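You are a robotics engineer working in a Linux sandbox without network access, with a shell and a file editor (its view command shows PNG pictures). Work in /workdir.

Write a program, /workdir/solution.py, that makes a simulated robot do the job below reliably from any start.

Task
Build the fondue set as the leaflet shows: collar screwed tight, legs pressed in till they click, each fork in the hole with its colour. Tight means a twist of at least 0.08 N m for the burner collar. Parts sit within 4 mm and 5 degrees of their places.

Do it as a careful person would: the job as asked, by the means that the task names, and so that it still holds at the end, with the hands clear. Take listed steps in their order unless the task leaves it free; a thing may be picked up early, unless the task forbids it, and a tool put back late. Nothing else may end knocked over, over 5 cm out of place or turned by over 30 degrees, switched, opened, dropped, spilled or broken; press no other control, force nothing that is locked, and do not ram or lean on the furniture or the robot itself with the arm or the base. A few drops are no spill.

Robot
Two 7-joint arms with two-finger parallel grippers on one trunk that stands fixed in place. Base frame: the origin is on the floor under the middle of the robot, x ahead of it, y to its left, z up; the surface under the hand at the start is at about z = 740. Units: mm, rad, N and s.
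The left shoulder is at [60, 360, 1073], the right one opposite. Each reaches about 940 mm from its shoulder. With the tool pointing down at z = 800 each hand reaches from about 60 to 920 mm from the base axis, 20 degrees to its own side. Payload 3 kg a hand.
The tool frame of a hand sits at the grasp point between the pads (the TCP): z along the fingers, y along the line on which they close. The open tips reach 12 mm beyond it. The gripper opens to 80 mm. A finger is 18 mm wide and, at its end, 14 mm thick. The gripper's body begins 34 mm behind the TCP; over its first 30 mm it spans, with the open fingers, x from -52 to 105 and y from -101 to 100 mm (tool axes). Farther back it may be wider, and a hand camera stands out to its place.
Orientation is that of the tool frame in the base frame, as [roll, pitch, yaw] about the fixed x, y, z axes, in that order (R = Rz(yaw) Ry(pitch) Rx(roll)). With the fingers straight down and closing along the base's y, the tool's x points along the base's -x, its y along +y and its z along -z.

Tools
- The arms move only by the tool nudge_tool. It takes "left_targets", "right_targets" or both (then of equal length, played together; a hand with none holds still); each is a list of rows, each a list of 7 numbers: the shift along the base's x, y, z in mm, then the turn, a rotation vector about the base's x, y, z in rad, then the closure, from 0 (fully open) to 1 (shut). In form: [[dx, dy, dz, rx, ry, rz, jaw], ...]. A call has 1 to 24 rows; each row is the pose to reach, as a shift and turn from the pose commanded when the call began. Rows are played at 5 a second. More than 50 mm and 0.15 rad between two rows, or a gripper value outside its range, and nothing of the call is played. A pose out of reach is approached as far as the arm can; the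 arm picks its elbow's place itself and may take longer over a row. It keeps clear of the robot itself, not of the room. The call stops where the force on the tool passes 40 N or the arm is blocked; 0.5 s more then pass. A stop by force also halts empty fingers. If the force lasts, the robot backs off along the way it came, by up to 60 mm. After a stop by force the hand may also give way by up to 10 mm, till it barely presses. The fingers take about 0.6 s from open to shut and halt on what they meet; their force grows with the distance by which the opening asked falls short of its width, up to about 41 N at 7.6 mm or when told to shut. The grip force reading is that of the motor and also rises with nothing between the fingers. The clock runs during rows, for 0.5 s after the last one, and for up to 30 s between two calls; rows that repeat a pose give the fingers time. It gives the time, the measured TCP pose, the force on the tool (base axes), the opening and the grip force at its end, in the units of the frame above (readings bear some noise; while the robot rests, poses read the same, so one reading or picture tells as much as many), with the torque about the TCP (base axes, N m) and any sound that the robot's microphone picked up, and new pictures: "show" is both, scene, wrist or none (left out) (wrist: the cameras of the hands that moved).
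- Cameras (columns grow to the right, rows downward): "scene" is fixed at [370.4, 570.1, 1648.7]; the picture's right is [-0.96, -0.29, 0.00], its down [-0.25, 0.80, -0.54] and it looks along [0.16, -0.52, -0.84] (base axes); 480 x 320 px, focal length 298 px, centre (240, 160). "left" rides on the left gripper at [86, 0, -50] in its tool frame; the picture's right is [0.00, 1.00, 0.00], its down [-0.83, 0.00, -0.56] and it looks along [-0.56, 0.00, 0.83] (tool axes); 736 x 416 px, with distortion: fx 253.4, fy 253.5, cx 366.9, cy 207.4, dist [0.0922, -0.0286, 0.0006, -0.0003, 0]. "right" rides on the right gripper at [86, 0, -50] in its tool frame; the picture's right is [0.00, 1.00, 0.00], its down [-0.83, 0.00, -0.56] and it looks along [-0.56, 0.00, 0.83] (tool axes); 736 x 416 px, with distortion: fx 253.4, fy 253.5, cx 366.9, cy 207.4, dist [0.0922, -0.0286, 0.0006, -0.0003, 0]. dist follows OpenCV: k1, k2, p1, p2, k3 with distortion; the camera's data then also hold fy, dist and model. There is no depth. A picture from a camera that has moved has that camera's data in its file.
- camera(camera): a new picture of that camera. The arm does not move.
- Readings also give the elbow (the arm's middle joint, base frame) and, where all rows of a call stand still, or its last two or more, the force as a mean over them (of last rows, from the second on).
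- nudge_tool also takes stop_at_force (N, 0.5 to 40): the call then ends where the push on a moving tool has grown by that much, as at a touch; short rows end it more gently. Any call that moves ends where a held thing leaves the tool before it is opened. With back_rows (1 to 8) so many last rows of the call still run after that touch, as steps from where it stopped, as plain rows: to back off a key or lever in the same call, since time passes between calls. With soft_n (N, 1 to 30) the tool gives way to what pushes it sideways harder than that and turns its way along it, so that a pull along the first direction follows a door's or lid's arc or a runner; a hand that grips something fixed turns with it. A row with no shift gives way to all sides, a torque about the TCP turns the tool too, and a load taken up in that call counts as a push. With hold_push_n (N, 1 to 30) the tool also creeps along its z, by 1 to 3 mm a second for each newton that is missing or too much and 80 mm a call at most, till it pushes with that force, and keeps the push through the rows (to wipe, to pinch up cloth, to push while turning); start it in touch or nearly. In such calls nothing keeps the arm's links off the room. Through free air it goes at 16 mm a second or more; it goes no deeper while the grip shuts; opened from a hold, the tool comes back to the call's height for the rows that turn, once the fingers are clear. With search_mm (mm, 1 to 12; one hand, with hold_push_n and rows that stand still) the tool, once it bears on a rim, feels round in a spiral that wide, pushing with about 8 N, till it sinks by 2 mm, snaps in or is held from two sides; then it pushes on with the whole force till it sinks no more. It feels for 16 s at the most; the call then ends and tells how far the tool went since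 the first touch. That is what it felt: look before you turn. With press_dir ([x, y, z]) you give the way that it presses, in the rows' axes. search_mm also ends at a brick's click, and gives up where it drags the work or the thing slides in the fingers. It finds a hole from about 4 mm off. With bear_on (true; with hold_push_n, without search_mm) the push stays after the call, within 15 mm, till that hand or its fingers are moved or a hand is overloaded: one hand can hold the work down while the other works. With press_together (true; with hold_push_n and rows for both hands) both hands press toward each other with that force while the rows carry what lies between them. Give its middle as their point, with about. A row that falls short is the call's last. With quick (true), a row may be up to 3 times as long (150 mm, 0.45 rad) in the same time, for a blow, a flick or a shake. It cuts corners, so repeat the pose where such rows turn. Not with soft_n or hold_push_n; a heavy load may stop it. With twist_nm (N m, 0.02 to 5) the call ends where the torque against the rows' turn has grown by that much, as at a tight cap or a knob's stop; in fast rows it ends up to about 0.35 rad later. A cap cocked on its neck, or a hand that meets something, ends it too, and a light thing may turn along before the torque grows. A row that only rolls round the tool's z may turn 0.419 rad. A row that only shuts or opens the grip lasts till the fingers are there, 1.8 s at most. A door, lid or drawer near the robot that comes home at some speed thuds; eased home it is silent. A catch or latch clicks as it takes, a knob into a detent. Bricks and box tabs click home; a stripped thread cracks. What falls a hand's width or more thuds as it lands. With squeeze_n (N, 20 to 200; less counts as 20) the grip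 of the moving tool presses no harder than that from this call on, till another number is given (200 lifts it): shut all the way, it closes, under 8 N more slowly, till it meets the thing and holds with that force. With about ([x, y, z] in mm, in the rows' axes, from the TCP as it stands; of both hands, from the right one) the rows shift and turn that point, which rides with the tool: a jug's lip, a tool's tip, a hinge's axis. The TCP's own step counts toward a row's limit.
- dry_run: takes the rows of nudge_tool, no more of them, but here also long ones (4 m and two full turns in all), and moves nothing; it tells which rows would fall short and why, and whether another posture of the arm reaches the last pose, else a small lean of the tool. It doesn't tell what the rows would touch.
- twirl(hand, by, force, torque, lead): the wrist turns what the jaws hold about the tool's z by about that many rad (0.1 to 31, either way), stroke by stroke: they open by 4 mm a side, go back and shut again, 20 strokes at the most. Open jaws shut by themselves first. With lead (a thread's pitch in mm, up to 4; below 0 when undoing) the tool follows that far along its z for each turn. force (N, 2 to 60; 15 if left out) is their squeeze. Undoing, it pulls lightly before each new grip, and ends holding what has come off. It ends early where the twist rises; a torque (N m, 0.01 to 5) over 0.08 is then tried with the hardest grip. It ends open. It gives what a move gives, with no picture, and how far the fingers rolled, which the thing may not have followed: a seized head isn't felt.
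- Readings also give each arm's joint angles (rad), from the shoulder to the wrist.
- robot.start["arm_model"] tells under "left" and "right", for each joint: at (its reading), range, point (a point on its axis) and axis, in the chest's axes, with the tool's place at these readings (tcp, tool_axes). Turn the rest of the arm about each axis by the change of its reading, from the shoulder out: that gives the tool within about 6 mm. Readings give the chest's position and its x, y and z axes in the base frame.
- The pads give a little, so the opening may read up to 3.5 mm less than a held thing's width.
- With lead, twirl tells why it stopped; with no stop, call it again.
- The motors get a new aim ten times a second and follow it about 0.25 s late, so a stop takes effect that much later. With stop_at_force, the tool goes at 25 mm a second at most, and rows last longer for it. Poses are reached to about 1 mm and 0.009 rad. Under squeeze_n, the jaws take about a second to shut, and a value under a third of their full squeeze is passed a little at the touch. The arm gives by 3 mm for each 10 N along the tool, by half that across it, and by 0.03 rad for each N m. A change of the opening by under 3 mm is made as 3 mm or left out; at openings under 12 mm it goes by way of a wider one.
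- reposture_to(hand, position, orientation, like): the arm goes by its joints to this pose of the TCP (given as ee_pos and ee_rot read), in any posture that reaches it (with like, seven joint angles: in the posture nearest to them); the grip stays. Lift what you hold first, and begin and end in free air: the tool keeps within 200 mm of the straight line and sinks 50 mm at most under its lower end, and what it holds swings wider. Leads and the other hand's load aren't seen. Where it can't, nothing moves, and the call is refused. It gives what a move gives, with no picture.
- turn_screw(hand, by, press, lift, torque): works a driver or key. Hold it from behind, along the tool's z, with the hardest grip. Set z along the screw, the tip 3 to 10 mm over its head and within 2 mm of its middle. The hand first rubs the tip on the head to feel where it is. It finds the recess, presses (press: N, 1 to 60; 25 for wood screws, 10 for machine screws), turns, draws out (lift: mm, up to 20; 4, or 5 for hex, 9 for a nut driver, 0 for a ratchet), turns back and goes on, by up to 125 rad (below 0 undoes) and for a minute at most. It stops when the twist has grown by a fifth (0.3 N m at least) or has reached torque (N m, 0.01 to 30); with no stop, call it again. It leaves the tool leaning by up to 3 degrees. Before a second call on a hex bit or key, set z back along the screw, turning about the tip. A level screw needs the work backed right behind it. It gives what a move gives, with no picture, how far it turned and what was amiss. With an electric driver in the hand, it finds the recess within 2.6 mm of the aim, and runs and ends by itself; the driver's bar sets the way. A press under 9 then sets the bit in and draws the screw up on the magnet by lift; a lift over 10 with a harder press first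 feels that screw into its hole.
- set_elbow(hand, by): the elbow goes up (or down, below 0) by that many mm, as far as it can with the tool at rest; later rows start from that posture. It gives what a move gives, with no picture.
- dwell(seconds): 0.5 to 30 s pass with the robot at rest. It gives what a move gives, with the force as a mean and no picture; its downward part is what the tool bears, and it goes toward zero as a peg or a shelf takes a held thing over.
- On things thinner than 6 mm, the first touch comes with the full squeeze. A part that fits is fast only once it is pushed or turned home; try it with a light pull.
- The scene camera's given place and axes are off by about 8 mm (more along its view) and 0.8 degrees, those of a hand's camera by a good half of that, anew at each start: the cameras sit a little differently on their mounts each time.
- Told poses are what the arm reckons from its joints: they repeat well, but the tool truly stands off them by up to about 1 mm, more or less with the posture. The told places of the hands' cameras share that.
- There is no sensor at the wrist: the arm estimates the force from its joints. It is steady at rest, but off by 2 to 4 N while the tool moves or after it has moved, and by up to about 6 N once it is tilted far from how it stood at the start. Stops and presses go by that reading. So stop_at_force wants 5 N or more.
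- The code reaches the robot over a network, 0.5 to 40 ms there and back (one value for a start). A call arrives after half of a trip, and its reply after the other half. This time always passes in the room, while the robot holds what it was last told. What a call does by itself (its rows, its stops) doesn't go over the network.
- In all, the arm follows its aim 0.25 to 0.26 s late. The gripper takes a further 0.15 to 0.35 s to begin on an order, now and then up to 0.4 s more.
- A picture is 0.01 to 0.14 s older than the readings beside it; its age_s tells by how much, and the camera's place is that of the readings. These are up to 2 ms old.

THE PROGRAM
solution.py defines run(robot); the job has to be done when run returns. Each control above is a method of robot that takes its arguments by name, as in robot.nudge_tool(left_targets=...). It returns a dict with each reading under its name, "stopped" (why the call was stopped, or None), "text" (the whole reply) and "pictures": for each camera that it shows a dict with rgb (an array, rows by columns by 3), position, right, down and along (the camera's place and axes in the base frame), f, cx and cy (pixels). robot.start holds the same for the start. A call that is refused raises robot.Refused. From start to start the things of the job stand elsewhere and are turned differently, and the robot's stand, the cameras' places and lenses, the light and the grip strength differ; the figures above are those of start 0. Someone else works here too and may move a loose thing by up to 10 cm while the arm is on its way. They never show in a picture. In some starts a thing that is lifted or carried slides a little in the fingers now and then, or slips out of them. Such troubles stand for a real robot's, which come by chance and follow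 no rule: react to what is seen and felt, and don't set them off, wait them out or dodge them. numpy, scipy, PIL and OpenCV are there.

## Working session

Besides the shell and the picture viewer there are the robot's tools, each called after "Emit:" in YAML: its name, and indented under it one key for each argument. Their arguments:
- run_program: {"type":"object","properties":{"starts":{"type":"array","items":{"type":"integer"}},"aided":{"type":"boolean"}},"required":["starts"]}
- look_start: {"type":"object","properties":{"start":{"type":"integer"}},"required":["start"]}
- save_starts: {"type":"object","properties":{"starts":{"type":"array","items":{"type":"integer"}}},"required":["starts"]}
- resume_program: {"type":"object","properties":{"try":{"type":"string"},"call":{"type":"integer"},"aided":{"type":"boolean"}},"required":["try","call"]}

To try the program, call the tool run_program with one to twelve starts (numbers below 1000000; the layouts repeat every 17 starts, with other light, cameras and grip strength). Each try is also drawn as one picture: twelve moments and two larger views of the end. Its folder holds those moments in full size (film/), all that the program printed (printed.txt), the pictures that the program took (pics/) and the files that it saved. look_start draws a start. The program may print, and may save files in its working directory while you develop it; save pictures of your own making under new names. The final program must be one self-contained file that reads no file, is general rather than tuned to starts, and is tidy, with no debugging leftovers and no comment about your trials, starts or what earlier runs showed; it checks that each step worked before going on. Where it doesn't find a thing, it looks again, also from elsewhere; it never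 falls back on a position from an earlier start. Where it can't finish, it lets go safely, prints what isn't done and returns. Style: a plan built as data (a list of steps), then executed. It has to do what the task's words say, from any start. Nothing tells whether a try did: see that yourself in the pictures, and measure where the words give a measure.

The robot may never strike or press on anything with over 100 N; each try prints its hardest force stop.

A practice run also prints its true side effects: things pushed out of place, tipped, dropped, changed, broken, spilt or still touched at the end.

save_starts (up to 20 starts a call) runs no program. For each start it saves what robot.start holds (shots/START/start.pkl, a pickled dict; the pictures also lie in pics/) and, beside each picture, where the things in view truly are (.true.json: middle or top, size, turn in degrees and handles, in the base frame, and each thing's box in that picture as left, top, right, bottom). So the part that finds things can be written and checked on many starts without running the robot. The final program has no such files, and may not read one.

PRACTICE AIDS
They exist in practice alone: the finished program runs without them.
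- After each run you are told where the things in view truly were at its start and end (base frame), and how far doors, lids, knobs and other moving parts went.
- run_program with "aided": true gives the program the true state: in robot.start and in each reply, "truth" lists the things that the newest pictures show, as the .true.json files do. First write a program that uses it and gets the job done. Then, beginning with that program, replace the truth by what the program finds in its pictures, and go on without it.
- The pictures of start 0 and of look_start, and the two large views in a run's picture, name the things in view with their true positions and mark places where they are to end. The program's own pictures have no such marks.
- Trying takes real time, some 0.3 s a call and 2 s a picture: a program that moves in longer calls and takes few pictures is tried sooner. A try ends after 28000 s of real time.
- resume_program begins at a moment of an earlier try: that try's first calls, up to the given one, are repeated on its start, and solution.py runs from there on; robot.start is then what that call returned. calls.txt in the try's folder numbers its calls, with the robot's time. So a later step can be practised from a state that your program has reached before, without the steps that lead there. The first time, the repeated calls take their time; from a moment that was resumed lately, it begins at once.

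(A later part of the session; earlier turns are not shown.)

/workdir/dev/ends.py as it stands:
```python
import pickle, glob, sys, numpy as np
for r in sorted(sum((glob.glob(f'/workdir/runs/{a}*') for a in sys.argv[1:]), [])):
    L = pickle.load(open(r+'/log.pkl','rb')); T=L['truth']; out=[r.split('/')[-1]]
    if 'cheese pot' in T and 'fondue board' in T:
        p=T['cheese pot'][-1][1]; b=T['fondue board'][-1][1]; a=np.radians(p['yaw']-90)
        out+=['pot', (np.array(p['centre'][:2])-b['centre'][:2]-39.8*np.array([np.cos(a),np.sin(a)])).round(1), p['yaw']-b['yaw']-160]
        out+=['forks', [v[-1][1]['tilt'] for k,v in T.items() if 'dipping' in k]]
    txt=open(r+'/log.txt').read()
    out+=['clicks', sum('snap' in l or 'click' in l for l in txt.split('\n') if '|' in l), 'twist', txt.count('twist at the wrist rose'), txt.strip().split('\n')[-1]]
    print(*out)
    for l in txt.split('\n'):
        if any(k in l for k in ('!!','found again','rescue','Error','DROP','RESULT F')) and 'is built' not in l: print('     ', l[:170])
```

```bash
cd /workdir; ls; cat dev/hook.py; python3 dev/ends.py 046
```

```text
__pycache__
dev
pics
runs
shots
solution.py
src
start0
tmp


# ---- dev hooks
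import pickle, time, re, os, traceback
np.set_printoptions(precision=2, suppress=True, linewidth=220)
KINDS = {k.name: k for k in list(globals().values()) + list(FORKS.values()) if isinstance(k, Kind)}
LOG = dict(n=0, fits=[], states={}, t=0, truth={}); _T0 = time.time()
_logf = open('log.txt', 'w'); _print = print
def say(*a): _print(f'[{LOG["n"]}]', *a, file=_logf, flush=True)
def print(*a): say('!!', *a)
class Proxy:
    def __init__(s, r): s.r = r; s.start = r.start; s.Refused = r.Refused
    def __getattr__(s, name):
        def call(**k):
            LOG['n'] += 1
            try: rep = getattr(s.r, name)(**k)
            except s.r.Refused as e: say('REFUSED', name, e); raise
            LOG['t'] = rep.get('t', LOG['t'])
            for t in rep.get('truth') or []: LOG['truth'].setdefault(t['name'], []).append((LOG['n'], t))
            if name != 'camera':
                h = k.get('hand') or ('left' if 'left_targets' in k else 'right')
                extra = [l for l in rep['text'].split('\n') if not re.match(r'(t:|left_|right_|chest|stops so far|\w+ joints allow)', l) and l.strip()]
                opts = {a: b for a, b in k.items() if not a.endswith('targets') and a not in ('hand', 'position', 'orientation', 'like')}
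                if extra or rep['stopped'] or set(opts) - {'stop_at_force', 'squeeze_n'} or name not in ('nudge_tool', 'reposture_to'):
                    say(' ', name if name != 'nudge_tool' else '', h[0], opts, np.array(rep[h + '_ee_pos']), 'F', np.array(rep[h + '_ft_force']), 'op', rep[h + '_opening'], '|', re.sub(r'; the commanded pose now.*?got|\(\w+ hand\): the force on the tool changed by as much as was asked', '', ' / '.join(extra))[:400])
            if name != 'camera':
                LOG.setdefault('reads', {})[LOG['n']] = {a: b for a, b in rep.items() if a.startswith(('left_', 'right_'))}
            return rep
        return call
def _state(sc): return dict(level=sc.level, floor=sc.floor, low=sc.low, high=sc.high, things=[(t.kind.name, t.pose, t.seat) for t in sc.things], lost=[t.lost for t in sc.things],
    arms=[(a.mount, a.jaw, sc.things.index(a.held) if a.held in sc.things else None, a.grip, a.span) for a in sc.arms])
def _restore(sc, st):
    sc.level, sc.floor, sc.low, sc.high = st['level'], st['floor'], st['low'], st['high']
    sc.things = [Thing(KINDS[k], p, s) for k, p, s in st['things']]; sc.board = sc.things[0]
    for t, l in zip(sc.things, st.get('lost', ())): t.lost = l
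    sc.set_seat(sc.board, np.eye(4))
    for a, (m, j, h, g, l) in zip(sc.arms, st['arms']): a.mount, a.jaw, a.held, a.grip, a.span, a.first_grip = m, j, None if h is None else sc.things[h], g, l, g
_look = Scene.look
def _l(sc, arm):
    v = _look(sc, arm); v.info = dict(n=LOG['n'], hand=arm.name, tool=v.tool, mount=v.mount, arms=[dict(a.readings, pictures=None, text=None, truth=None) for a in sc.arms[:1]][0]); return v
Scene.look = _l
_fit = Scene.fit
def _f(sc, views, g, *things):
    m = _fit(sc, views, g, *things).merit
    say(f'    fit {g.kind.name} x{len(views)} {-1 if m is None else m:.2f} d', g.change[:3], np.degrees(g.change[3:]).round(1))
    LOG['fits'].append(dict(n=LOG['n'], kind=g.kind.name, edges=g.kind.edges if g.kind is not KINDS.get(g.kind.name) else None, pose=g.pose, best=g.best, slack=g.slack, frame=g.frame, m=m, views=[v.info for v in views], state=_state(sc), things=[sc.things.index(t) for t in things if t in sc.things]))
    return g
Scene.fit = _f
def _wrap(name, before=None, after=None):
    f = globals()[name]
    def g(*a, **k):
        if before: before(*a, **k)
        r = f(*a, **k)
        if after: after(r, *a, **k)
        return r
    globals()[name] = g
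def _dump(): pickle.dump(LOG, open('log.pkl', 'wb'))
FITTINGS = [f for st in PLAN if st.action is build_in for f in st.fittings]
def _step(sc, th, f):
    i = next(i for i, g in enumerate(FITTINGS) if g.kind is f.kind and np.allclose(g.seat, f.seat))
    if i not in LOG['states']: LOG['states'][i] = (LOG['n'], _state(sc)); say(f'=== {i} {f.kind.name} t={LOG["t"]:.0f} real={time.time() - _T0:.0f}'); _dump()
_put = put_in; _wrap('put_in', _step)
_wrap('plan_rescue', lambda sc, th: say('  rescue', th.kind.name))
def _regain(sc, keep_hold): LOG['states'][f'r{LOG["n"]}'] = (LOG['n'], _state(sc)); _dump()
_wrap('regain', _regain)
def _tr(th, p=None):
    p = th.centre if p is None else p; c = [(n, t) for k, v in LOG['truth'].items() if all(w in k for w in th.kind.name.split()) for n, t in v[-12:] if n > LOG['n'] - 3]
    return min(((round(float(length(p - t['centre'])), 1), t['centre'], t['tilt']) for n, t in c), default=None)
_wrap('find_again', None, lambda r, sc, th: say('  found again', th.kind.name, th.centre.round(1), 'lean %.0f' % np.degrees(lean(th.pose)), 'board', apply(inverse(sc.board.pose), [th.centre])[0].round(), _tr(th)))
def _sf(r, sc, th, views, point, reach):
    LOG.setdefault('searches', []).append(dict(n=LOG['n'], state=_state(sc), thing=sc.things.index(th), places=list(th.places), views=[v.info for v in views], point=point, reach=reach, result=r)); _dump()
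    m = None if r[1] is None else apply(r[1], [th.kind.middle])[0]
    say('    fallen', th.kind.name, len(views), reach, '%.2f' % r[0], *(() if m is None else (m.round(), int(np.degrees(lean(r[1]))), _tr(th, m))))
_wrap('search_fallen', None, _sf)
_wrap('set_down', lambda sc, arm, g: say('  set down at', apply(g, [arm.held.kind.middle])[0].round()))
_wrap('take_hold', lambda sc, th, h: say('  pick', h.arm.name, th.centre.round(), 'cost %.1f' % h.cost, 'grip', spot(h.grip.pose).round(), 'z', h.grip.pose[:3, 2], 'q', h.posture),
      lambda r, sc, th, h: say('  picked: op', h.arm.opening, 'F', h.arm.reading('ft_force'), 'M', h.arm.reading('moment')))
_wrap('insert', lambda sc, arm, st: say('  insert'), lambda r, sc, arm, st: say('  inserted at', spot(inverse(sc.board.pose @ r) @ arm.held.pose), 'F', arm.reading('ft_force')))
_G = {}
_wrap('gauge_grip', lambda sc, arm, v: _G.update(g=arm.grip), lambda r, sc, arm, v: (lambda d: (length(spot(d)) > 2.5 or length(turn_between(np.eye(4), d)) > 0.04) and say('  GRIP changed', spot(d), np.degrees(turn_between(np.eye(4), d)), 'op', arm.opening))(inverse(arm.grip) @ _G['g']))
_wrap('search', None, lambda r, v, k, *a: LOG['states'] or say('    search', k.name, len(v), [round(float(m), 2) for m, _ in r]))
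_wrap('find', None, lambda r, sc, views, kind, count: say('  found', kind.name, len(views), [apply(p, [kind.middle])[0].round(1).tolist() for p in r]))
_wrap('calibrate', None, lambda r, *a: say('  calibrated %.2f' % r[0], spot(r[1]), np.degrees(heading(r[1])), [spot(m) for m in r[2].values()]))
def _load(robot, run, i):
    import glob
    L = pickle.load(open(sorted(glob.glob(f'/workdir/runs/{run}*'))[0] + '/log.pkl', 'rb')); n, st = L['states'][i]
    robot.start = LOG['start'] = L.get('start') or pickle.load(open('/workdir/shots/0/start.pkl', 'rb'))
    LOG['n'] = n; sc = Scene(robot); _restore(sc, st); sc.arms[0].readings.update(robot.dwell(seconds=0.5)); return sc
def tr(robot, arm, *names):
    r = robot.camera(camera=arm.name)
    return [(t['name'][-6:], t['centre'], t['yaw'], t['tilt']) for t in r.get('truth', []) if any(n in t['name'] for n in names)]
_run = run
def run(robot):
    LOG['start'] = {k: v for k, v in robot.start.items() if k != 'pictures'}; LOG['start']['pictures'] = {h: {k: v for k, v in p.items() if k != 'rgb'} for h, p in robot.start.get('pictures', {}).items()}
    try: (globals().get('dev_run') or _run)(Proxy(robot))
    except BaseException: e = '\n'.join(l for l in traceback.format_exc().split('\n') if not re.match(r'\s*[~^]+$', l))[-600:]; say(e); _print(e[-300:])
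    finally: import resource; say(f'END rss={resource.getrusage(0).ru_maxrss >> 10} t={LOG["t"]:.0f} real={time.time() - _T0:.0f}'); _dump()
_wrap('drag', lambda sc, th, h, s: say('  drag', th.kind.name, th.centre.round(1), h.arm.name, 'stroke', s.round(), 'in rod frame', rotate(inverse(h.pose), s).round(), 'press', spot(h.grip.pose), 'yaw %.0f' % np.degrees(heading(h.grip.pose @ DOWN))))
046_start140 pot [ 112.4 -413.8] -224.0 forks [90, 90, 90, 90, 90, 90] clicks 0 twist 0 [241] END rss=355 t=817 real=1321
      [61] !! MODE B
      [89] !! TOPPLED rail 3 [715. 140. 841.] [0. 1. 0.]
      [237] !! Mishap with the fork rail: the fork rail cannot be found.
      [237] RESULT FAILED fork rail the fork rail cannot be found
046_start141 pot [ 251.4 -387.6] -178.0 forks [90, 90, 90, 90, 90, 90] clicks 1 twist 2 [293] END rss=449 t=584 real=843
      [83] !! MODE A
      [203] DROP stand leg at [498.  91. 864.]
      [204] !! Mishap with the stand leg: it slipped out of the fingers.
      [218]   found again stand leg [496.4  91.6 800.2] lean 1 board [-157.   78.   34.] None
      [271] DROP stand leg at [625.  21. 921.]
      [272] !! Mishap with the stand leg: it slipped out of the fingers.
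      [293]   found again stand leg [604.  -18.3 781.6] lean 75 board [-46. -29.  15.] None
          rescue(scene, thing)
        File "solution.py", line 1891, in rescue
          if gaps[part] < 45 and (plan := plan_rescue(scene, part, 0 if part is thing else 130)):
      TypeError: <lambda>() takes 2 positional arguments but 3 were given
046_start142 pot [ 168.1 -431.8] -221.0 forks [90, 90, 90, 90, 90, 90] clicks 0 twist 0 [246] END rss=324 t=781 real=1257
      [61] !! MODE B
      [83] !! TOPPLED rail 3 [785. 210. 840.] [-0.5   0.87  0.  ]
      [241] !! Mishap with the fork rail: the fork rail cannot be found.
      [241] RESULT FAILED fork rail the fork rail cannot be found
046_start143 pot [0.1 1.9] 0.0 forks [90, 90, 90, 90, 90, 90] clicks 4 twist 2 [453] END rss=325 t=833 real=1254
      [72] !! MODE A
      [192] DROP stand leg at [498. 159. 863.]
      [193] !! Mishap with the stand leg: it slipped out of the fingers.
      [208]   found again stand leg [499.  158.1 800.6] lean 1 board [-171.  146.   35.] None
      [282] DROP stand leg at [496. 232. 863.]
      [283] !! Mishap with the stand leg: it slipped out of the fingers.
      [303]   found again stand leg [497.3 230.1 800. ] lean 1 board [-175.  218.   35.] None
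      [379] DROP pot ring at [ 602. -224.  851.]
      [380] !! Mishap with the pot ring: it slipped out of the fingers.
      [392]   found again pot ring [ 645.2 -297.   748.3] lean 0 board [ -13. -304.  -16.] (0.8, [646.0, -297.0, 748.0], 0)
046_start144 pot [ 161.3 -351.2] -99.0 forks [90, 90, 90, 90, 90, 90] clicks 1 twist 2 [329] END rss=311 t=649 real=973
      [61] !! MODE A
      [163] DROP stand leg at [504. -32. 864.]
      [164] !! Mishap with the stand leg: it slipped out of the fingers.
      [180]   found again stand leg [505.8 -30.9 802.3] lean 1 board [-157.  119.   37.] None
      [223] DROP stand leg at [502.   5. 863.]
      [224] !! Mishap with the stand leg: it slipped out of the fingers.
      [329]   found again stand leg [777.1 -43.4 746.2] lean 90 board [114. 107. -19.] None
          rescue(scene, thing)
        File "solution.py", line 1891, in rescue
          if gaps[part] < 45 and (plan := plan_rescue(scene, part, 0 if part is thing else 130)):
      TypeError: <lambda>() takes 2 positional arguments but 3 were given
046_start145 pot [  70.4 -287.2] -72.0 forks [90, 90, 90, 90, 90, 90] clicks 3 twist 2 [626] END rss=336 t=1144 real=1721
      [62] !! MODE A
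      [84] !! Mishap with the burner bowl: it slipped out of the fingers.
      [98]   found again burner bowl [ 405.2 -251.7  753.4] lean 0 board [-139. -262.  -13.] (0.5, [405.0, -252.0, 753.0], 0)
      [204] DROP stand leg at [397.  92. 864.]
      [205] !! Mishap with the stand leg: it slipped out of the fingers.
      [227]   found again stand leg [397.1  92.3 800.9] lean 3 board [-147.   82.   35.] None
      [274] DROP stand leg at [480.  57. 920.]
      [275] !! Mishap with the stand leg: it slipped out of the fingers.
      [288]   found again stand leg [501.5  24.4 777.1] lean 94 board [-42.  14.  11.] None
      [327] !! Mishap with the stand leg: it needs a better grip.
      [351] !! Mishap with the stand leg: it does not click.
      [375] !! Mishap with the stand leg: it does not click.
      [398] !! Mishap with the stand leg: it does not click.
      [429] !! Mishap with the stand leg: it does not click.
      [458] !! Mishap with the stand leg: it does not click.
      [507] !! Mishap with the stand leg: it does not click.
      [507] RESULT FAILED stand leg it does not click
      [526] DROP stand leg at [398. 163. 863.]
      [527] !! Mishap with the stand leg: it slipped out of the fingers.
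      [542]   found again stand leg [398.7 164.5 800.7] lean 1 board [-145.  154.   35.] None
046_start146 pot [  55.3 -453.9] 15.0 forks [90, 90, 90, 90, 90, 90] clicks 1 twist 2 [259] END rss=332 t=510 real=740
      [63] !! MODE A
      [212] DROP stand leg at [372. 132. 863.]
      [213] !! Mishap with the stand leg: it slipped out of the fingers.
      [259]   found again stand leg [412.7 115.7 746.4] lean 90 board [-141.   77.  -19.] None
          rescue(scene, thing)
        File "solution.py", line 1891, in rescue
          if gaps[part] < 45 and (plan := plan_rescue(scene, part, 0 if part is thing else 130)):
      TypeError: <lambda>() takes 2 positional arguments but 3 were given
046_start147 pot [0.6 0.6] 0.0 forks [90, 90, 90, 90, 90, 90] clicks 4 twist 2 [483] END rss=325 t=871 real=1315
      [64] !! MODE A
      [229] DROP stand leg at [578. -18. 889.]
      [230] !! Mishap with the stand leg: it slipped out of the fingers.
      [260]   found again stand leg [618.8  50.7 770. ] lean 90 board [-41. 145.   6.] None
      [273] !! Mishap with the stand leg: it lies the other way round.
      [370] DROP pot ring at [ 456. -484.  788.]
      [371] !! Mishap with the pot ring: it slipped out of the fingers.
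      [384]   found again pot ring [ 508.3 -513.2  747.5] lean 0 board [-148. -420.  -18.] (0.9, [509.0, -513.0, 748.0], 0)
      [419] DROP cheese pot at [ 735. -431.  839.]
      [420] !! Mishap with the cheese pot: it slipped out of the fingers.
      [438]   found again cheese pot [ 731.1 -382.9  777.7] lean 0 board [  73. -288.   13.] (1.0, [731.0, -382.0, 778.0], 0)
046_start148 pot [ 123.8 -501.6] -214.0 forks [90, 90, 90, 90, 90, 90] clicks 0 twist 0 [117] END rss=325 t=251 real=371
      [65] !! MODE B
      [96] !! toppling failed it is not where it was
      [117]   found again fork rail [804.  140.  839.6] lean 90 board [178. 160.  74.] (1.0, [804.0, 139.0, 840.0], 90)
          rescue(scene, thing)
        File "solution.py", line 1891, in rescue
          if gaps[part] < 45 and (plan := plan_rescue(scene, part, 0 if part is thing else 130)):
      TypeError: <lambda>() takes 2 positional arguments but 3 were given
046_start149 pot [ 212.8 -368.7] -64.0 forks [90, 90, 90, 90, 90, 90] clicks 0 twist 2 [199] END rss=361 t=411 real=611
      [75] !! MODE A
      [186] DROP stand leg at [642. -32. 889.]
      [187] !! Mishap with the stand leg: it slipped out of the fingers.
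      [199]   found again stand leg [676.9 -46.2 770.4] lean 90 board [ 9. 40.  6.] None
          rescue(scene, thing)
        File "solution.py", line 1891, in rescue
          if gaps[part] < 45 and (plan := plan_rescue(scene, part, 0 if part is thing else 130)):
      TypeError: <lambda>() takes 2 positional arguments but 3 were given
046_start150 pot [  40.5 -418.4] -240.0 forks [90, 90, 90, 90, 90, 90] clicks 0 twist 0 [259] END rss=327 t=845 real=1340
      [61] !! MODE B
      [93] !! TOPPLED rail 3 [700. 175. 841.] [0. 1. 0.]
      [256] !! Mishap with the fork rail: the fork rail cannot be found.
      [256] RESULT FAILED fork rail the fork rail cannot be found
046_start151 pot [ 230.1 -358.4] -144.0 forks [90, 90, 90, 90, 90, 90] clicks 0 twist 2 [261] END rss=324 t=534 real=781
      [84] !! MODE A
      [181] DROP stand leg at [479. -49. 862.]
      [182] !! Mishap with the stand leg: it slipped out of the fingers.
      [261]   found again stand leg [832.1 226.4 745.9] lean 90 board [178. 357. -19.] None
          rescue(scene, thing)
        File "solution.py", line 1891, in rescue
          if gaps[part] < 45 and (plan := plan_rescue(scene, part, 0 if part is thing else 130)):
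      TypeError: <lambda>() takes 2 positional arguments but 3 were given
```

```bash
cd /workdir; cat dev/drops.py; cat dev/build.sh; wc -l src/*
```

```text
import random
_rng = random.Random(); DROP = dict(rows=None, arm=None)
CHANCE = {'stand leg': .8, 'pot ring': 1, 'cheese pot': .7, **{c + ' fork': .7 for c in FORKS}}; LIFT = .5
_done = set()
def _arm_drop(r, sc, th, h):
    DROP.update(rows=None)
    if th not in _done and DROP.get('on'):
        _done.add(th)
        if _rng.random() < CHANCE.get(th.kind.name, 0): DROP.update(rows=2 if _rng.random() < LIFT else _rng.randint(7, 20), arm=h.arm)
_wrap('take_hold', None, _arm_drop)
_wrap('line_up', lambda *a: DROP.update(rows=None))
_call = Arm.call
def _c(arm, control, **k):
    key = arm.name + '_targets'
    if DROP['rows'] is not None and arm is DROP['arm'] and arm.held and key in k and len(k) == 1:
        rows = k[key]
        if DROP['rows'] < len(rows):
            n, DROP['rows'] = DROP['rows'], None; jaw = max(0, 1 - (arm.opening + 6) / 80)
            rows = (rows + [rows[-1]] * 3)[:min(n + 3, 24)]; rows = rows[:n] + [r[:6] + [jaw] for r in rows[n:]]
            th = arm.held; arm.readings.update(arm.robot.nudge_tool(**{key: rows})); arm.readings.update(arm.robot.nudge_tool(**{key: [[0] * 6 + [jaw]] * 3}))
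            say('DROP', th.kind.name, 'at', spot(arm.pose).round())
            r = arm.stay(5); return dict(r, stopped='injected')
        DROP['rows'] -= len(rows)
    return _call(arm, control, **k)
Arm.call = _c

def topple_rail(sc):
    th = sc.loose(RAIL)[0]; choice = RESCUE_GRIPS[RAIL]; k = _rng.choice((1, 2, 3)); wish = (th.centre + (sc.low[0] + 180, 0, 0)) / 2
    for goals in (free_spots(sc, th, wish, np.pi / 2), free_spots(sc, th, wish, 0) @ RAIL_TURNS[k]):
        picks = stances(sc, th, th.pose, choice)
        for pose in some_of(goals, 30):
            hold = best_of(map(cheapest, picks, stances(sc, th, pose, choice)))
            if hold: pick(sc, th, hold); set_down(sc, hold.arm, pose); break
    say('!! TOPPLED rail', k, th.centre.round(), th.pose[:3, 2]); th.pose = th.pose @ inverse(RAIL_TURNS[k]); th.lost = True; th.places = []
def dev_run(robot):
    sc = Scene(robot); survey(sc); failed = set(); mode = MODE(robot); say('!! MODE', mode)
    NEED = {CUP: BURNER, COLLAR: CUP, SNUFFER: COLLAR, RING: LEG, POT: RING, **dict.fromkeys(FORKS.values(), RAIL)}
    if mode == 'B':
        try: topple_rail(sc)
        except Trouble as e: say('!! toppling failed', e)
    for step in PLAN[1:10] if mode == 'A' else PLAN[11:13]:
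        DROP['on'] = step.action is build_in
        if step.action is bring_near: continue
        if step.action is not build_in: step.action(sc, step.fittings); continue
        for f in step.fittings:
            if NEED.get(f.kind) in failed or time.time() - _T0 > 2100: failed.add(f.kind); continue
            th = nearest([t for t in sc.things if not getattr(t, 'dead', 0)], f.kind, f.goal(sc))
            try: persist(sc, put_in, th, f, attempts=8); say('RESULT ok', f.kind.name)
            except Trouble as e:
                say('RESULT FAILED', f.kind.name, e); failed.add(f.kind); th.dead = True
                for t in sc.things: t.lost = False
                withdraw(sc)
    withdraw(sc)
def MODE(robot): return 'AB'[_rng.random() < 0.45]
#!/bin/bash
# usage: build.sh [extra dev files...]
cd /workdir; cat src/*.py "$@" > solution.py; python3 -m py_compile solution.py && wc -l solution.py
   118 src/00_head.py
   212 src/10_parts.py
   367 src/20_vision.py
   209 src/30_arm.py
   349 src/40_scene.py
   234 src/50_grips.py
   194 src/55_fallen.py
   255 src/60_skills.py
   359 src/70_job.py
  2297 total
```

```bash
cd /workdir; sed -i "s/_wrap('plan_rescue', lambda sc, th: /_wrap('plan_rescue', lambda sc, th, *a: /" dev/hook.py; cat src/00_head.py src/10_parts.py
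```

```text
"""Builds the fondue set in the order of its leaflet.

The hand cameras are calibrated on the board, every part is found by matching a model of its edges
and colours, and PLAN (at the end of the file) is then worked off step by step.
Lengths are in mm, angles in rad, forces in N. A pose is a 4 x 4 matrix.
"""
from contextlib import contextmanager, suppress
from dataclasses import dataclass, field, replace
from functools import cached_property, partial
from itertools import product

import cv2
import numpy as np
from scipy.spatial import cKDTree
from scipy.spatial.transform import Rotation

X, Y, Z = np.eye(3)


class Trouble(Exception):
    """An action did not come out as it should."""


class Hopeless(Trouble):
    """Trying again is of no use as things stand."""


class Refusal(Trouble):
    """Something could not be done, but nothing has come to harm."""


# ------------------------------------------------------------------------------------------ geometry

def shift(x=0.0, y=0.0, z=0.0):
    """Translation; the arguments may be arrays, which gives a stack of poses."""
    offset = np.stack(np.broadcast_arrays(x, y, z), -1)
    pose = np.tile(np.eye(4), offset.shape[:-1] + (1, 1))
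    pose[..., :3, 3] = offset
    return pose


def turn(axis, angle=1.0):
    """Rotation by the vector axis * angle; an array of angles gives a stack of poses."""
    vector = np.asarray(angle, float)[..., None] * np.asarray(axis, float)
    pose = np.tile(np.eye(4), vector.shape[:-1] + (1, 1))
    pose[..., :3, :3] = Rotation.from_rotvec(vector.reshape(-1, 3)).as_matrix().reshape(vector.shape + (3,))
    return pose


def inverse(pose):
    return np.linalg.inv(pose)


def apply(pose, points):
    return rotate(pose, points) + pose[..., None, :3, 3]


def rotate(pose, vectors):
    return np.asarray(vectors) @ np.swapaxes(pose[..., :3, :3], -1, -2)


def spot(pose):
    return pose[..., :3, 3]


def length(vectors):
    return np.linalg.norm(vectors, axis=-1)


def unit(vectors):
    return vectors / np.maximum(length(vectors), 1e-9)[..., None]


def turn_between(start, end):
    """Rotation vector, in base axes, that takes one orientation to the other."""
    return Rotation.from_matrix(end[..., :3, :3] @ np.swapaxes(start[..., :3, :3], -1, -2)).as_rotvec()


def heading(pose):
    """The turn about the vertical that is left of a pose once its lean is taken out."""
    return np.arctan2(pose[..., 1, 0] - pose[..., 0, 1], pose[..., 0, 0] + pose[..., 1, 1])


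def lean(pose):
    return np.arccos(np.clip(pose[..., 2, 2], -1, 1))


def raised(pose, height):
    return shift(z=height) @ pose


def swung(pose, rotation, pivot):
    """The pose turned about a point by a rotation vector in base axes."""
    return shift(*pivot) @ turn(rotation) @ shift(*-pivot) @ pose


def spread_over(start, end, gap):
    return np.linspace(start, end, max(2, int(np.ceil(np.max(length(np.atleast_1d(np.subtract(end, start)))) / gap)) + 1))


def box_skin(low, high, gap=5.0):
    """Points on the surface of a box."""
    grid = np.stack(np.meshgrid(*(spread_over(a, b, gap) for a, b in zip(low, high))), -1).reshape(-1, 3)
    return grid[(np.isclose(grid, low) | np.isclose(grid, high)).any(1)]


def hoop(radius, z, count, x=0.0, y=0.0, first=0.0):
    angle = first + np.arange(count) * 2 * np.pi / count
    return np.c_[x + radius * np.cos(angle), y + radius * np.sin(angle), np.full(count, float(z))]


def lathe_skin(*profile, gap=5.0):
    """Points on the surface that a profile of (radius, z) corners sweeps about the z axis."""
    outline = np.concatenate([spread_over(a, b, gap) for a, b in zip(profile, profile[1:])])
    return np.concatenate([hoop(r, z, int(2 * np.pi * r / gap) + 1) for r, z in outline])


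DOWN = turn(Y, np.pi)


# --------------------------------------------------------------------------------------------- parts

WIRE = 2


def edge_rows(points, tangents, facing, limb, tone):
    """Edge points: place, direction, the way the face looks, a rod's radius, and which side is brighter.

    Seen from the camera, tone +1 means brighter on the right of the direction (outside a circle or rod),
    0 means either way, and WIRE stands for a rod so thin that it shows as a line.
    """
    count = len(points)
    return np.c_[points, np.broadcast_to(tangents, (count, 3)), np.broadcast_to(facing, (count, 3)),
                 np.full(count, float(limb)), np.full(count, float(tone))]


def circle(radius, z, x=0.0, y=0.0, tone=0, half=0, count=0):
    """A level circle seen from above, or only its near (half=1) or far (half=-1) half."""
    radial = hoop(1, 0, count or int(np.clip(radius * 1.5, 8, 48)))
    return edge_rows(radial * radius + (x, y, z), np.cross(Z, radial), half * radial if half else Z, 0, tone)


def line(start, end, tone=0, facing=Z, limb=0.0, gap=5.0):
    marks = spread_over(np.array(start, float), end, gap)
    return edge_rows((marks[1:] + marks[:-1]) / 2, unit(marks[-1] - marks[0]), facing, limb, tone)


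def rod(start, end, radius, tone=0, gap=5.0):
    """The two outlines of a cylinder, wherever they lie for the camera."""
    return np.r_[line(start, end, tone, 0, radius, gap), line(end, start, tone, 0, radius, gap)]


def post(radius, low, high, x=0.0, y=0.0, tone=0, gap=5.0):
    return rod((x, y, low), (x, y, high), radius, tone, gap)


def frame(x0, x1, y0, y1, z, tone=0, gap=8.0):
    corners = [(x0, y0, z), (x1, y0, z), (x1, y1, z), (x0, y1, z)]
    return np.concatenate([line(a, b, tone, gap=gap) for a, b in zip(corners, corners[1:] + corners[:1])])


def flanks(x, y, low, high, count=8):
    """The upright and lower edges of the four sides of a block."""
    corners, up = np.array([(-x, -y, low), (x, -y, low), (x, y, low), (-x, y, low)]), (high - low) * Z
    return np.concatenate([line(p, q, facing=unit(np.cross(b - a, Z)), gap=np.clip(length(q - p) / count, 5, 10))
                           for a, b in zip(corners, np.roll(corners, -1, 0)) for p, q in ((a, b), (a, a + up), (b, b + up))])


def placed(pose, edges):
    return np.c_[apply(pose, edges[:, :3]), rotate(pose, edges[:, 3:6]), rotate(pose, edges[:, 6:9]), edges[:, 9:]]


@dataclass(eq=False)
class Kind:
    """What a part looks like and how much room it takes, in its own frame."""
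    name: str
    skin: np.ndarray
    outlines: list = ()
    swatches: list = ()             # (colour, points); a part without a hub is searched for by the first point
    rest: np.ndarray = field(default_factory=shift)     # its pose when it is laid out on a top at z = 0
    folds: int = 1                  # it looks the same so many times in a turn; 0 if it is round
    swing: float = np.pi            # how far it may be turned either way
    hub: int = 0                    # so many of its first outlines are round about z; it is searched for by those
    awkward: bool = False           # it takes the other hand's camera to see how it lies in the fingers

    @cached_property
    def edges(self):
        return np.concatenate(self.outlines).astype(np.float32)

    @cached_property
    def middle(self):
        return (self.skin.min(0) + self.skin.max(0)) / 2

    @cached_property
    def radius(self):
        return length(self.skin - self.middle).max()


TABLE_LEVEL = 740.0
BOARD_TOP = 25.5
RECESS_DEPTH = 12.0
SOCKETS = [(x, y) for x in (45.3, -45.3) for y in (45.3, -45.3)]
BOWL_RECESSES = [(x, -135.0) for x in (66.0, 0.0, -66.0)]
PINS = [(-58, 10.5), (-58, -10.5), (-88, 145), (88, 145)]
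RAIL_HOLES = dict(zip(("red", "yellow", "green", "blue", "white", "purple"), np.arange(-65.0, 66, 26)))
LYING = turn(Y, -np.pi / 2)

BOARD = Kind(
    "board",
    np.concatenate([box_skin((-105, -175, -BOARD_TOP), (105, 175, 0))]
                   + [lathe_skin((3, 0), (3, 16)) + (x, y, 0) for x, y in PINS]),
    [circle(27.2, 0, tone=1), frame(-105, 105, -175, 175, 0, gap=10), flanks(105, 175, -22.2, 0),
     np.concatenate([circle(25.2, 0, x, y, tone=1) for x, y in BOWL_RECESSES]),
     np.concatenate([circle(7.85, 0, x, y, tone=1) for x, y in SOCKETS]),
     np.concatenate([circle(4.0, 0, x, y, tone=1) for x, y in SOCKETS])],
    [("wood", [(x, y, 0) for y in (-165, 165, 0) for x in (-92, 92)]),
     ("table", [(x, y, -BOARD_TOP) for x, y in ((0, 205), (0, -205), (140, 100), (140, -100), (-130, 100), (-130, -100))])],
    shift(z=BOARD_TOP), hub=1)

BURNER = Kind(
    "burner bowl",
    np.concatenate([lathe_skin((0, 0), (26.4, 0), (26.4, 26)), box_skin((-62, -6, 13), (-26, 6, 16)),
                    box_skin((-85, -6.5, 13), (-62, 6.5, 26))]),
    [circle(26.3, 25.9), circle(23.4, 26, tone=1), post(26.3, 4, 24),
     line((-60, -6, 15.7), (-29, -6, 15.7), gap=4), line((-29, 6, 15.7), (-60, 6, 15.7), gap=4),
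     rod((-83, 0, 20), (-64, 0, 20), 6.9, tone=1, gap=3)],
    [("black", [(-73, 0, 24), (-79, 0, 24), (-67, 0, 24)]), ("light", [(-73, 22, 10), (-73, -22, 10), (-104, 0, 10)])], hub=2)

CUP = Kind(
    "fuel cup", lathe_skin((0, 0), (22, 0), (22, 33), (0, 33)),
    [circle(22, 33), circle(20.2, 33, tone=1), post(22, 4, 31)],
    [("blue", np.r_[[(0, 0, 33)], hoop(15, 33, 6)])], folds=0)

COLLAR = Kind(
    "burner collar", lathe_skin((30, 0), (30, 25), (12.5, 25)),
    [circle(29.3, 24.9), circle(12.8, 25, tone=1), post(29.7, 3, 12), post(29.4, 20, 24, gap=2),
     np.concatenate([circle(2.3, 25, x, y, tone=1)[::2] for x, y, _ in hoop(20.7, 0, 12)])],
    [("dim", [(0, 0, 25)]), ("light", hoop(16, 25, 4))], folds=12)

SNUFFER = Kind(
    "snuffer", lathe_skin((0, 0), (11, 0), (11, 6), (17.4, 6), (17.4, 9), (8.2, 9), (8.2, 26), (0, 26)),
    [circle(17.4, 8.9), circle(16.9, 5.9, half=1), post(8, 10, 23, tone=1, gap=2.5), circle(7.2, 8.9, tone=1, half=1),
     circle(7.8, 25.4, tone=1, half=-1)],
    [("black", np.r_[[(0, 0, 22)], hoop(4, 24, 3)]), ("light", hoop(28, 5, 6))], folds=0)

LEG = Kind(
    "stand leg", lathe_skin((0, 0), (3, 0), (3, 10), (6.2, 10), (6.2, 95), (3, 95), (3, 107), (0, 107)),
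    [post(6.2, 12, 93, tone=1), circle(6.0, 10, tone=1, half=1, count=18), circle(6.2, 95, tone=1, half=-1, count=18), post(3, 97, 106, gap=2)],
    [("black", [(0, 0, z) for z in (52, 20, 36, 68, 84)])], folds=0)

RING = Kind(
    "pot ring",
    np.concatenate([lathe_skin((45, 0), (76, 0), (76, 9), (45, 9), (45, 0))]
                   + [apply(turn(Z, k * np.pi / 2), box_skin((58, -6, 9), (66, 6, 17))) for k in range(4)]),
    [circle(75.7, 9, tone=1, half=-1), circle(75.6, 0, tone=1, half=1), circle(45.4, 8.7, tone=-1, half=1), circle(45, 0.8, tone=-1, half=-1),
     np.concatenate([circle(3.6, 9, x, y, tone=1) for x, y in SOCKETS])],
    [("black", hoop(60, 9, 8)), ("light", np.r_[hoop(25, 0, 3), hoop(95, 0, 4)])], folds=4, hub=4)

POT = Kind(
    "cheese pot",
    np.concatenate([lathe_skin((0, 0), (54, 0), (67, 25), (72, 71.5)),
                    apply(shift(72, 0, 55) @ turn(Y, 1.41), lathe_skin((10, 0), (10, 80), (0, 80)))]),
    [circle(71.8, 70.9, half=-1), circle(68.6, 71.4, tone=-1), post(70.9, 56, 68, gap=3), rod((84, 0, 57), (147, 0, 67.4), 10.4, tone=1, gap=4)],
    [("black", [(x, 0, 43 + x / 6) for x in (115, 95, 138)]), ("light", np.r_[[(115, 26, 60), (115, -26, 60)], hoop(40, 70, 5)])],
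    hub=2, awkward=True)

BOWL = Kind(
    "pickle bowl", lathe_skin((0, 0), (24, 0), (24, 12), (28, 24), (28, 42)),
    [circle(27.7, 41.3, half=-1), circle(24.9, 42, tone=1), circle(23.7, 0.7, half=1), post(27.4, 24, 40, gap=3), post(23.8, 2, 11, gap=3)],
    [("beige", np.r_[[(0, 0, 42)], hoop(14, 42, 5)])], folds=0)

RAIL = Kind(
    "fork rail", box_skin((-100, -22, 0), (100, 22, 45)),
    [frame(-100, 100, -22, 22, 45),
     np.concatenate([circle(6.0, 45, x, y) for x in RAIL_HOLES.values() for y in (-13.5, 13.5)]),
     np.concatenate([circle(3.8, 45, x, tone=1) for x in RAIL_HOLES.values()]),
     circle(3.3, 45, -88, tone=1), circle(5.3, 45, 88, tone=1), flanks(100, 22, 0, 45)],
    [(colour, [(x, -13.5, 45), (x, 13.5, 45)]) for colour, x in RAIL_HOLES.items()])
# The ways in which the rail can be turned and still fill the same room; the first four roll it over.
RAIL_TURNS = shift(*RAIL.middle) @ turn(Z, np.repeat((0, np.pi), 4)) @ turn(X, np.arange(8) * np.pi / 2) @ shift(*-RAIL.middle)


def fork(colour):
    swatches = [(colour, [(0, 0, z) for z in (200, 191, 209)]), ("black", [(0, 0, z) for z in (152, 128, 178)])]
    return Kind(
        colour + " fork", lathe_skin((3.5, 0), (3.5, 25), (1.5, 30), (1.5, 120), (6.5, 122), (6.5, 215), (0, 215)),
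        [post(6.0, 128, 183, tone=1), post(6.15, 187, 213), circle(6.2, 185.1, half=1, count=14), circle(5.4, 214.6, half=-1, count=16),
         line((0, 0, 24), (0, 0, 116), WIRE, 0, gap=3.5), *(line((0, y, 2), (0, y, 18), WIRE, 0) for y in (-2.5, 2.5))],
        swatches[::-1] if colour == "white" else swatches, shift(z=20) @ LYING, folds=0, awkward=True)


FORKS = {colour: fork(colour) for colour in RAIL_HOLES}

RODS, ROD_RADIUS = (LEG, *FORKS.values()), 6.2


def tumbled(kind, foot, *rims):
    """A round part as it looks from the side and from below, where its foot and its rims, each (radius, z), show."""
    edges = kind.edges.copy()
    edges[(edges[:, :2] * edges[:, 6:8]).sum(1) < 0, 6:9] = Z
    sole = circle(*foot)
    sole[:, 6:9] = -Z
    return replace(kind, outlines=[edges, sole, *(circle(*rim, half=1) for rim in rims)], swatches=[("any", [kind.middle])], hub=0)


TUMBLED = {BURNER: tumbled(BURNER, (26.3, 0), (26.3, 0), (26.3, 26)), CUP: tumbled(CUP, (22, 0), (22, 0), (22, 33)),
           COLLAR: tumbled(COLLAR, (29.7, 0), (29.7, 0), (29.3, 25)), SNUFFER: tumbled(SNUFFER, (11, 0), (11, 0)),
           BOWL: tumbled(BOWL, (23.7, 0), (27.7, 41.3)),
           RAIL: replace(RAIL, outlines=[placed(roll, RAIL.outlines[0]) for roll in RAIL_TURNS[:4]], swatches=[("any", [RAIL.middle])])}
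# The looks by which a fallen part is searched for. A leg is told from shadows by its colour alone; its ends differ only in their pegs.
FALLEN = {**{kind: [looks] for kind, looks in TUMBLED.items()}, RAIL: [RAIL, TUMBLED[RAIL]],
          LEG: [replace(LEG, outlines=LEG.outlines[:3], swatches=[("soot", LEG.swatches[0][1])])]}

LEAFLET = Kind(
    "leaflet", box_skin((0, -216, -3), (306, 216, 0), gap=7),
    [frame(0, 306, -216, 216, 0, gap=14), frame(13, 72, -178, -80, 0, tone=1, gap=6)],
    [("wood", [(x, y, 0) for x in (20, 64) for y in (-105, -150)]), ("white", [(42, y, 0) for y in (-195, -62, 100)])],
    turn(Y, -np.pi / 3), swing=0.4)

BLOCK_HOLES = [shift(x, 0, 7) for x in (-54, -18, 18, 54)]
LEG_BLOCK = Kind("leg block", box_skin((-72, -22, 0), (72, 22, 17)))
FULL_BLOCK = Kind(
    "block of legs", LEG_BLOCK.skin,
    [frame(-72, 72, -22, 22, 17)] + [placed(hole, LEG.edges) for hole in BLOCK_HOLES],
    [("black", [(x, 0, z) for z in (80, 35) for x in (-18, 54, -54, 18)]), ("wood", [(x, y, 17) for x in (-36, 36) for y in (-15, 15)])],
    folds=2)

FORK_IN_RACK = shift(141, 0, 20) @ LYING
FORK_RACK = Kind("fork rack", np.concatenate([box_skin((-42, -105, 0), (88, 105, 6))]
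                                             + [box_skin((x, -105, 6), (x + 10, 105, 21)) for x in (-42, 78)]))
```

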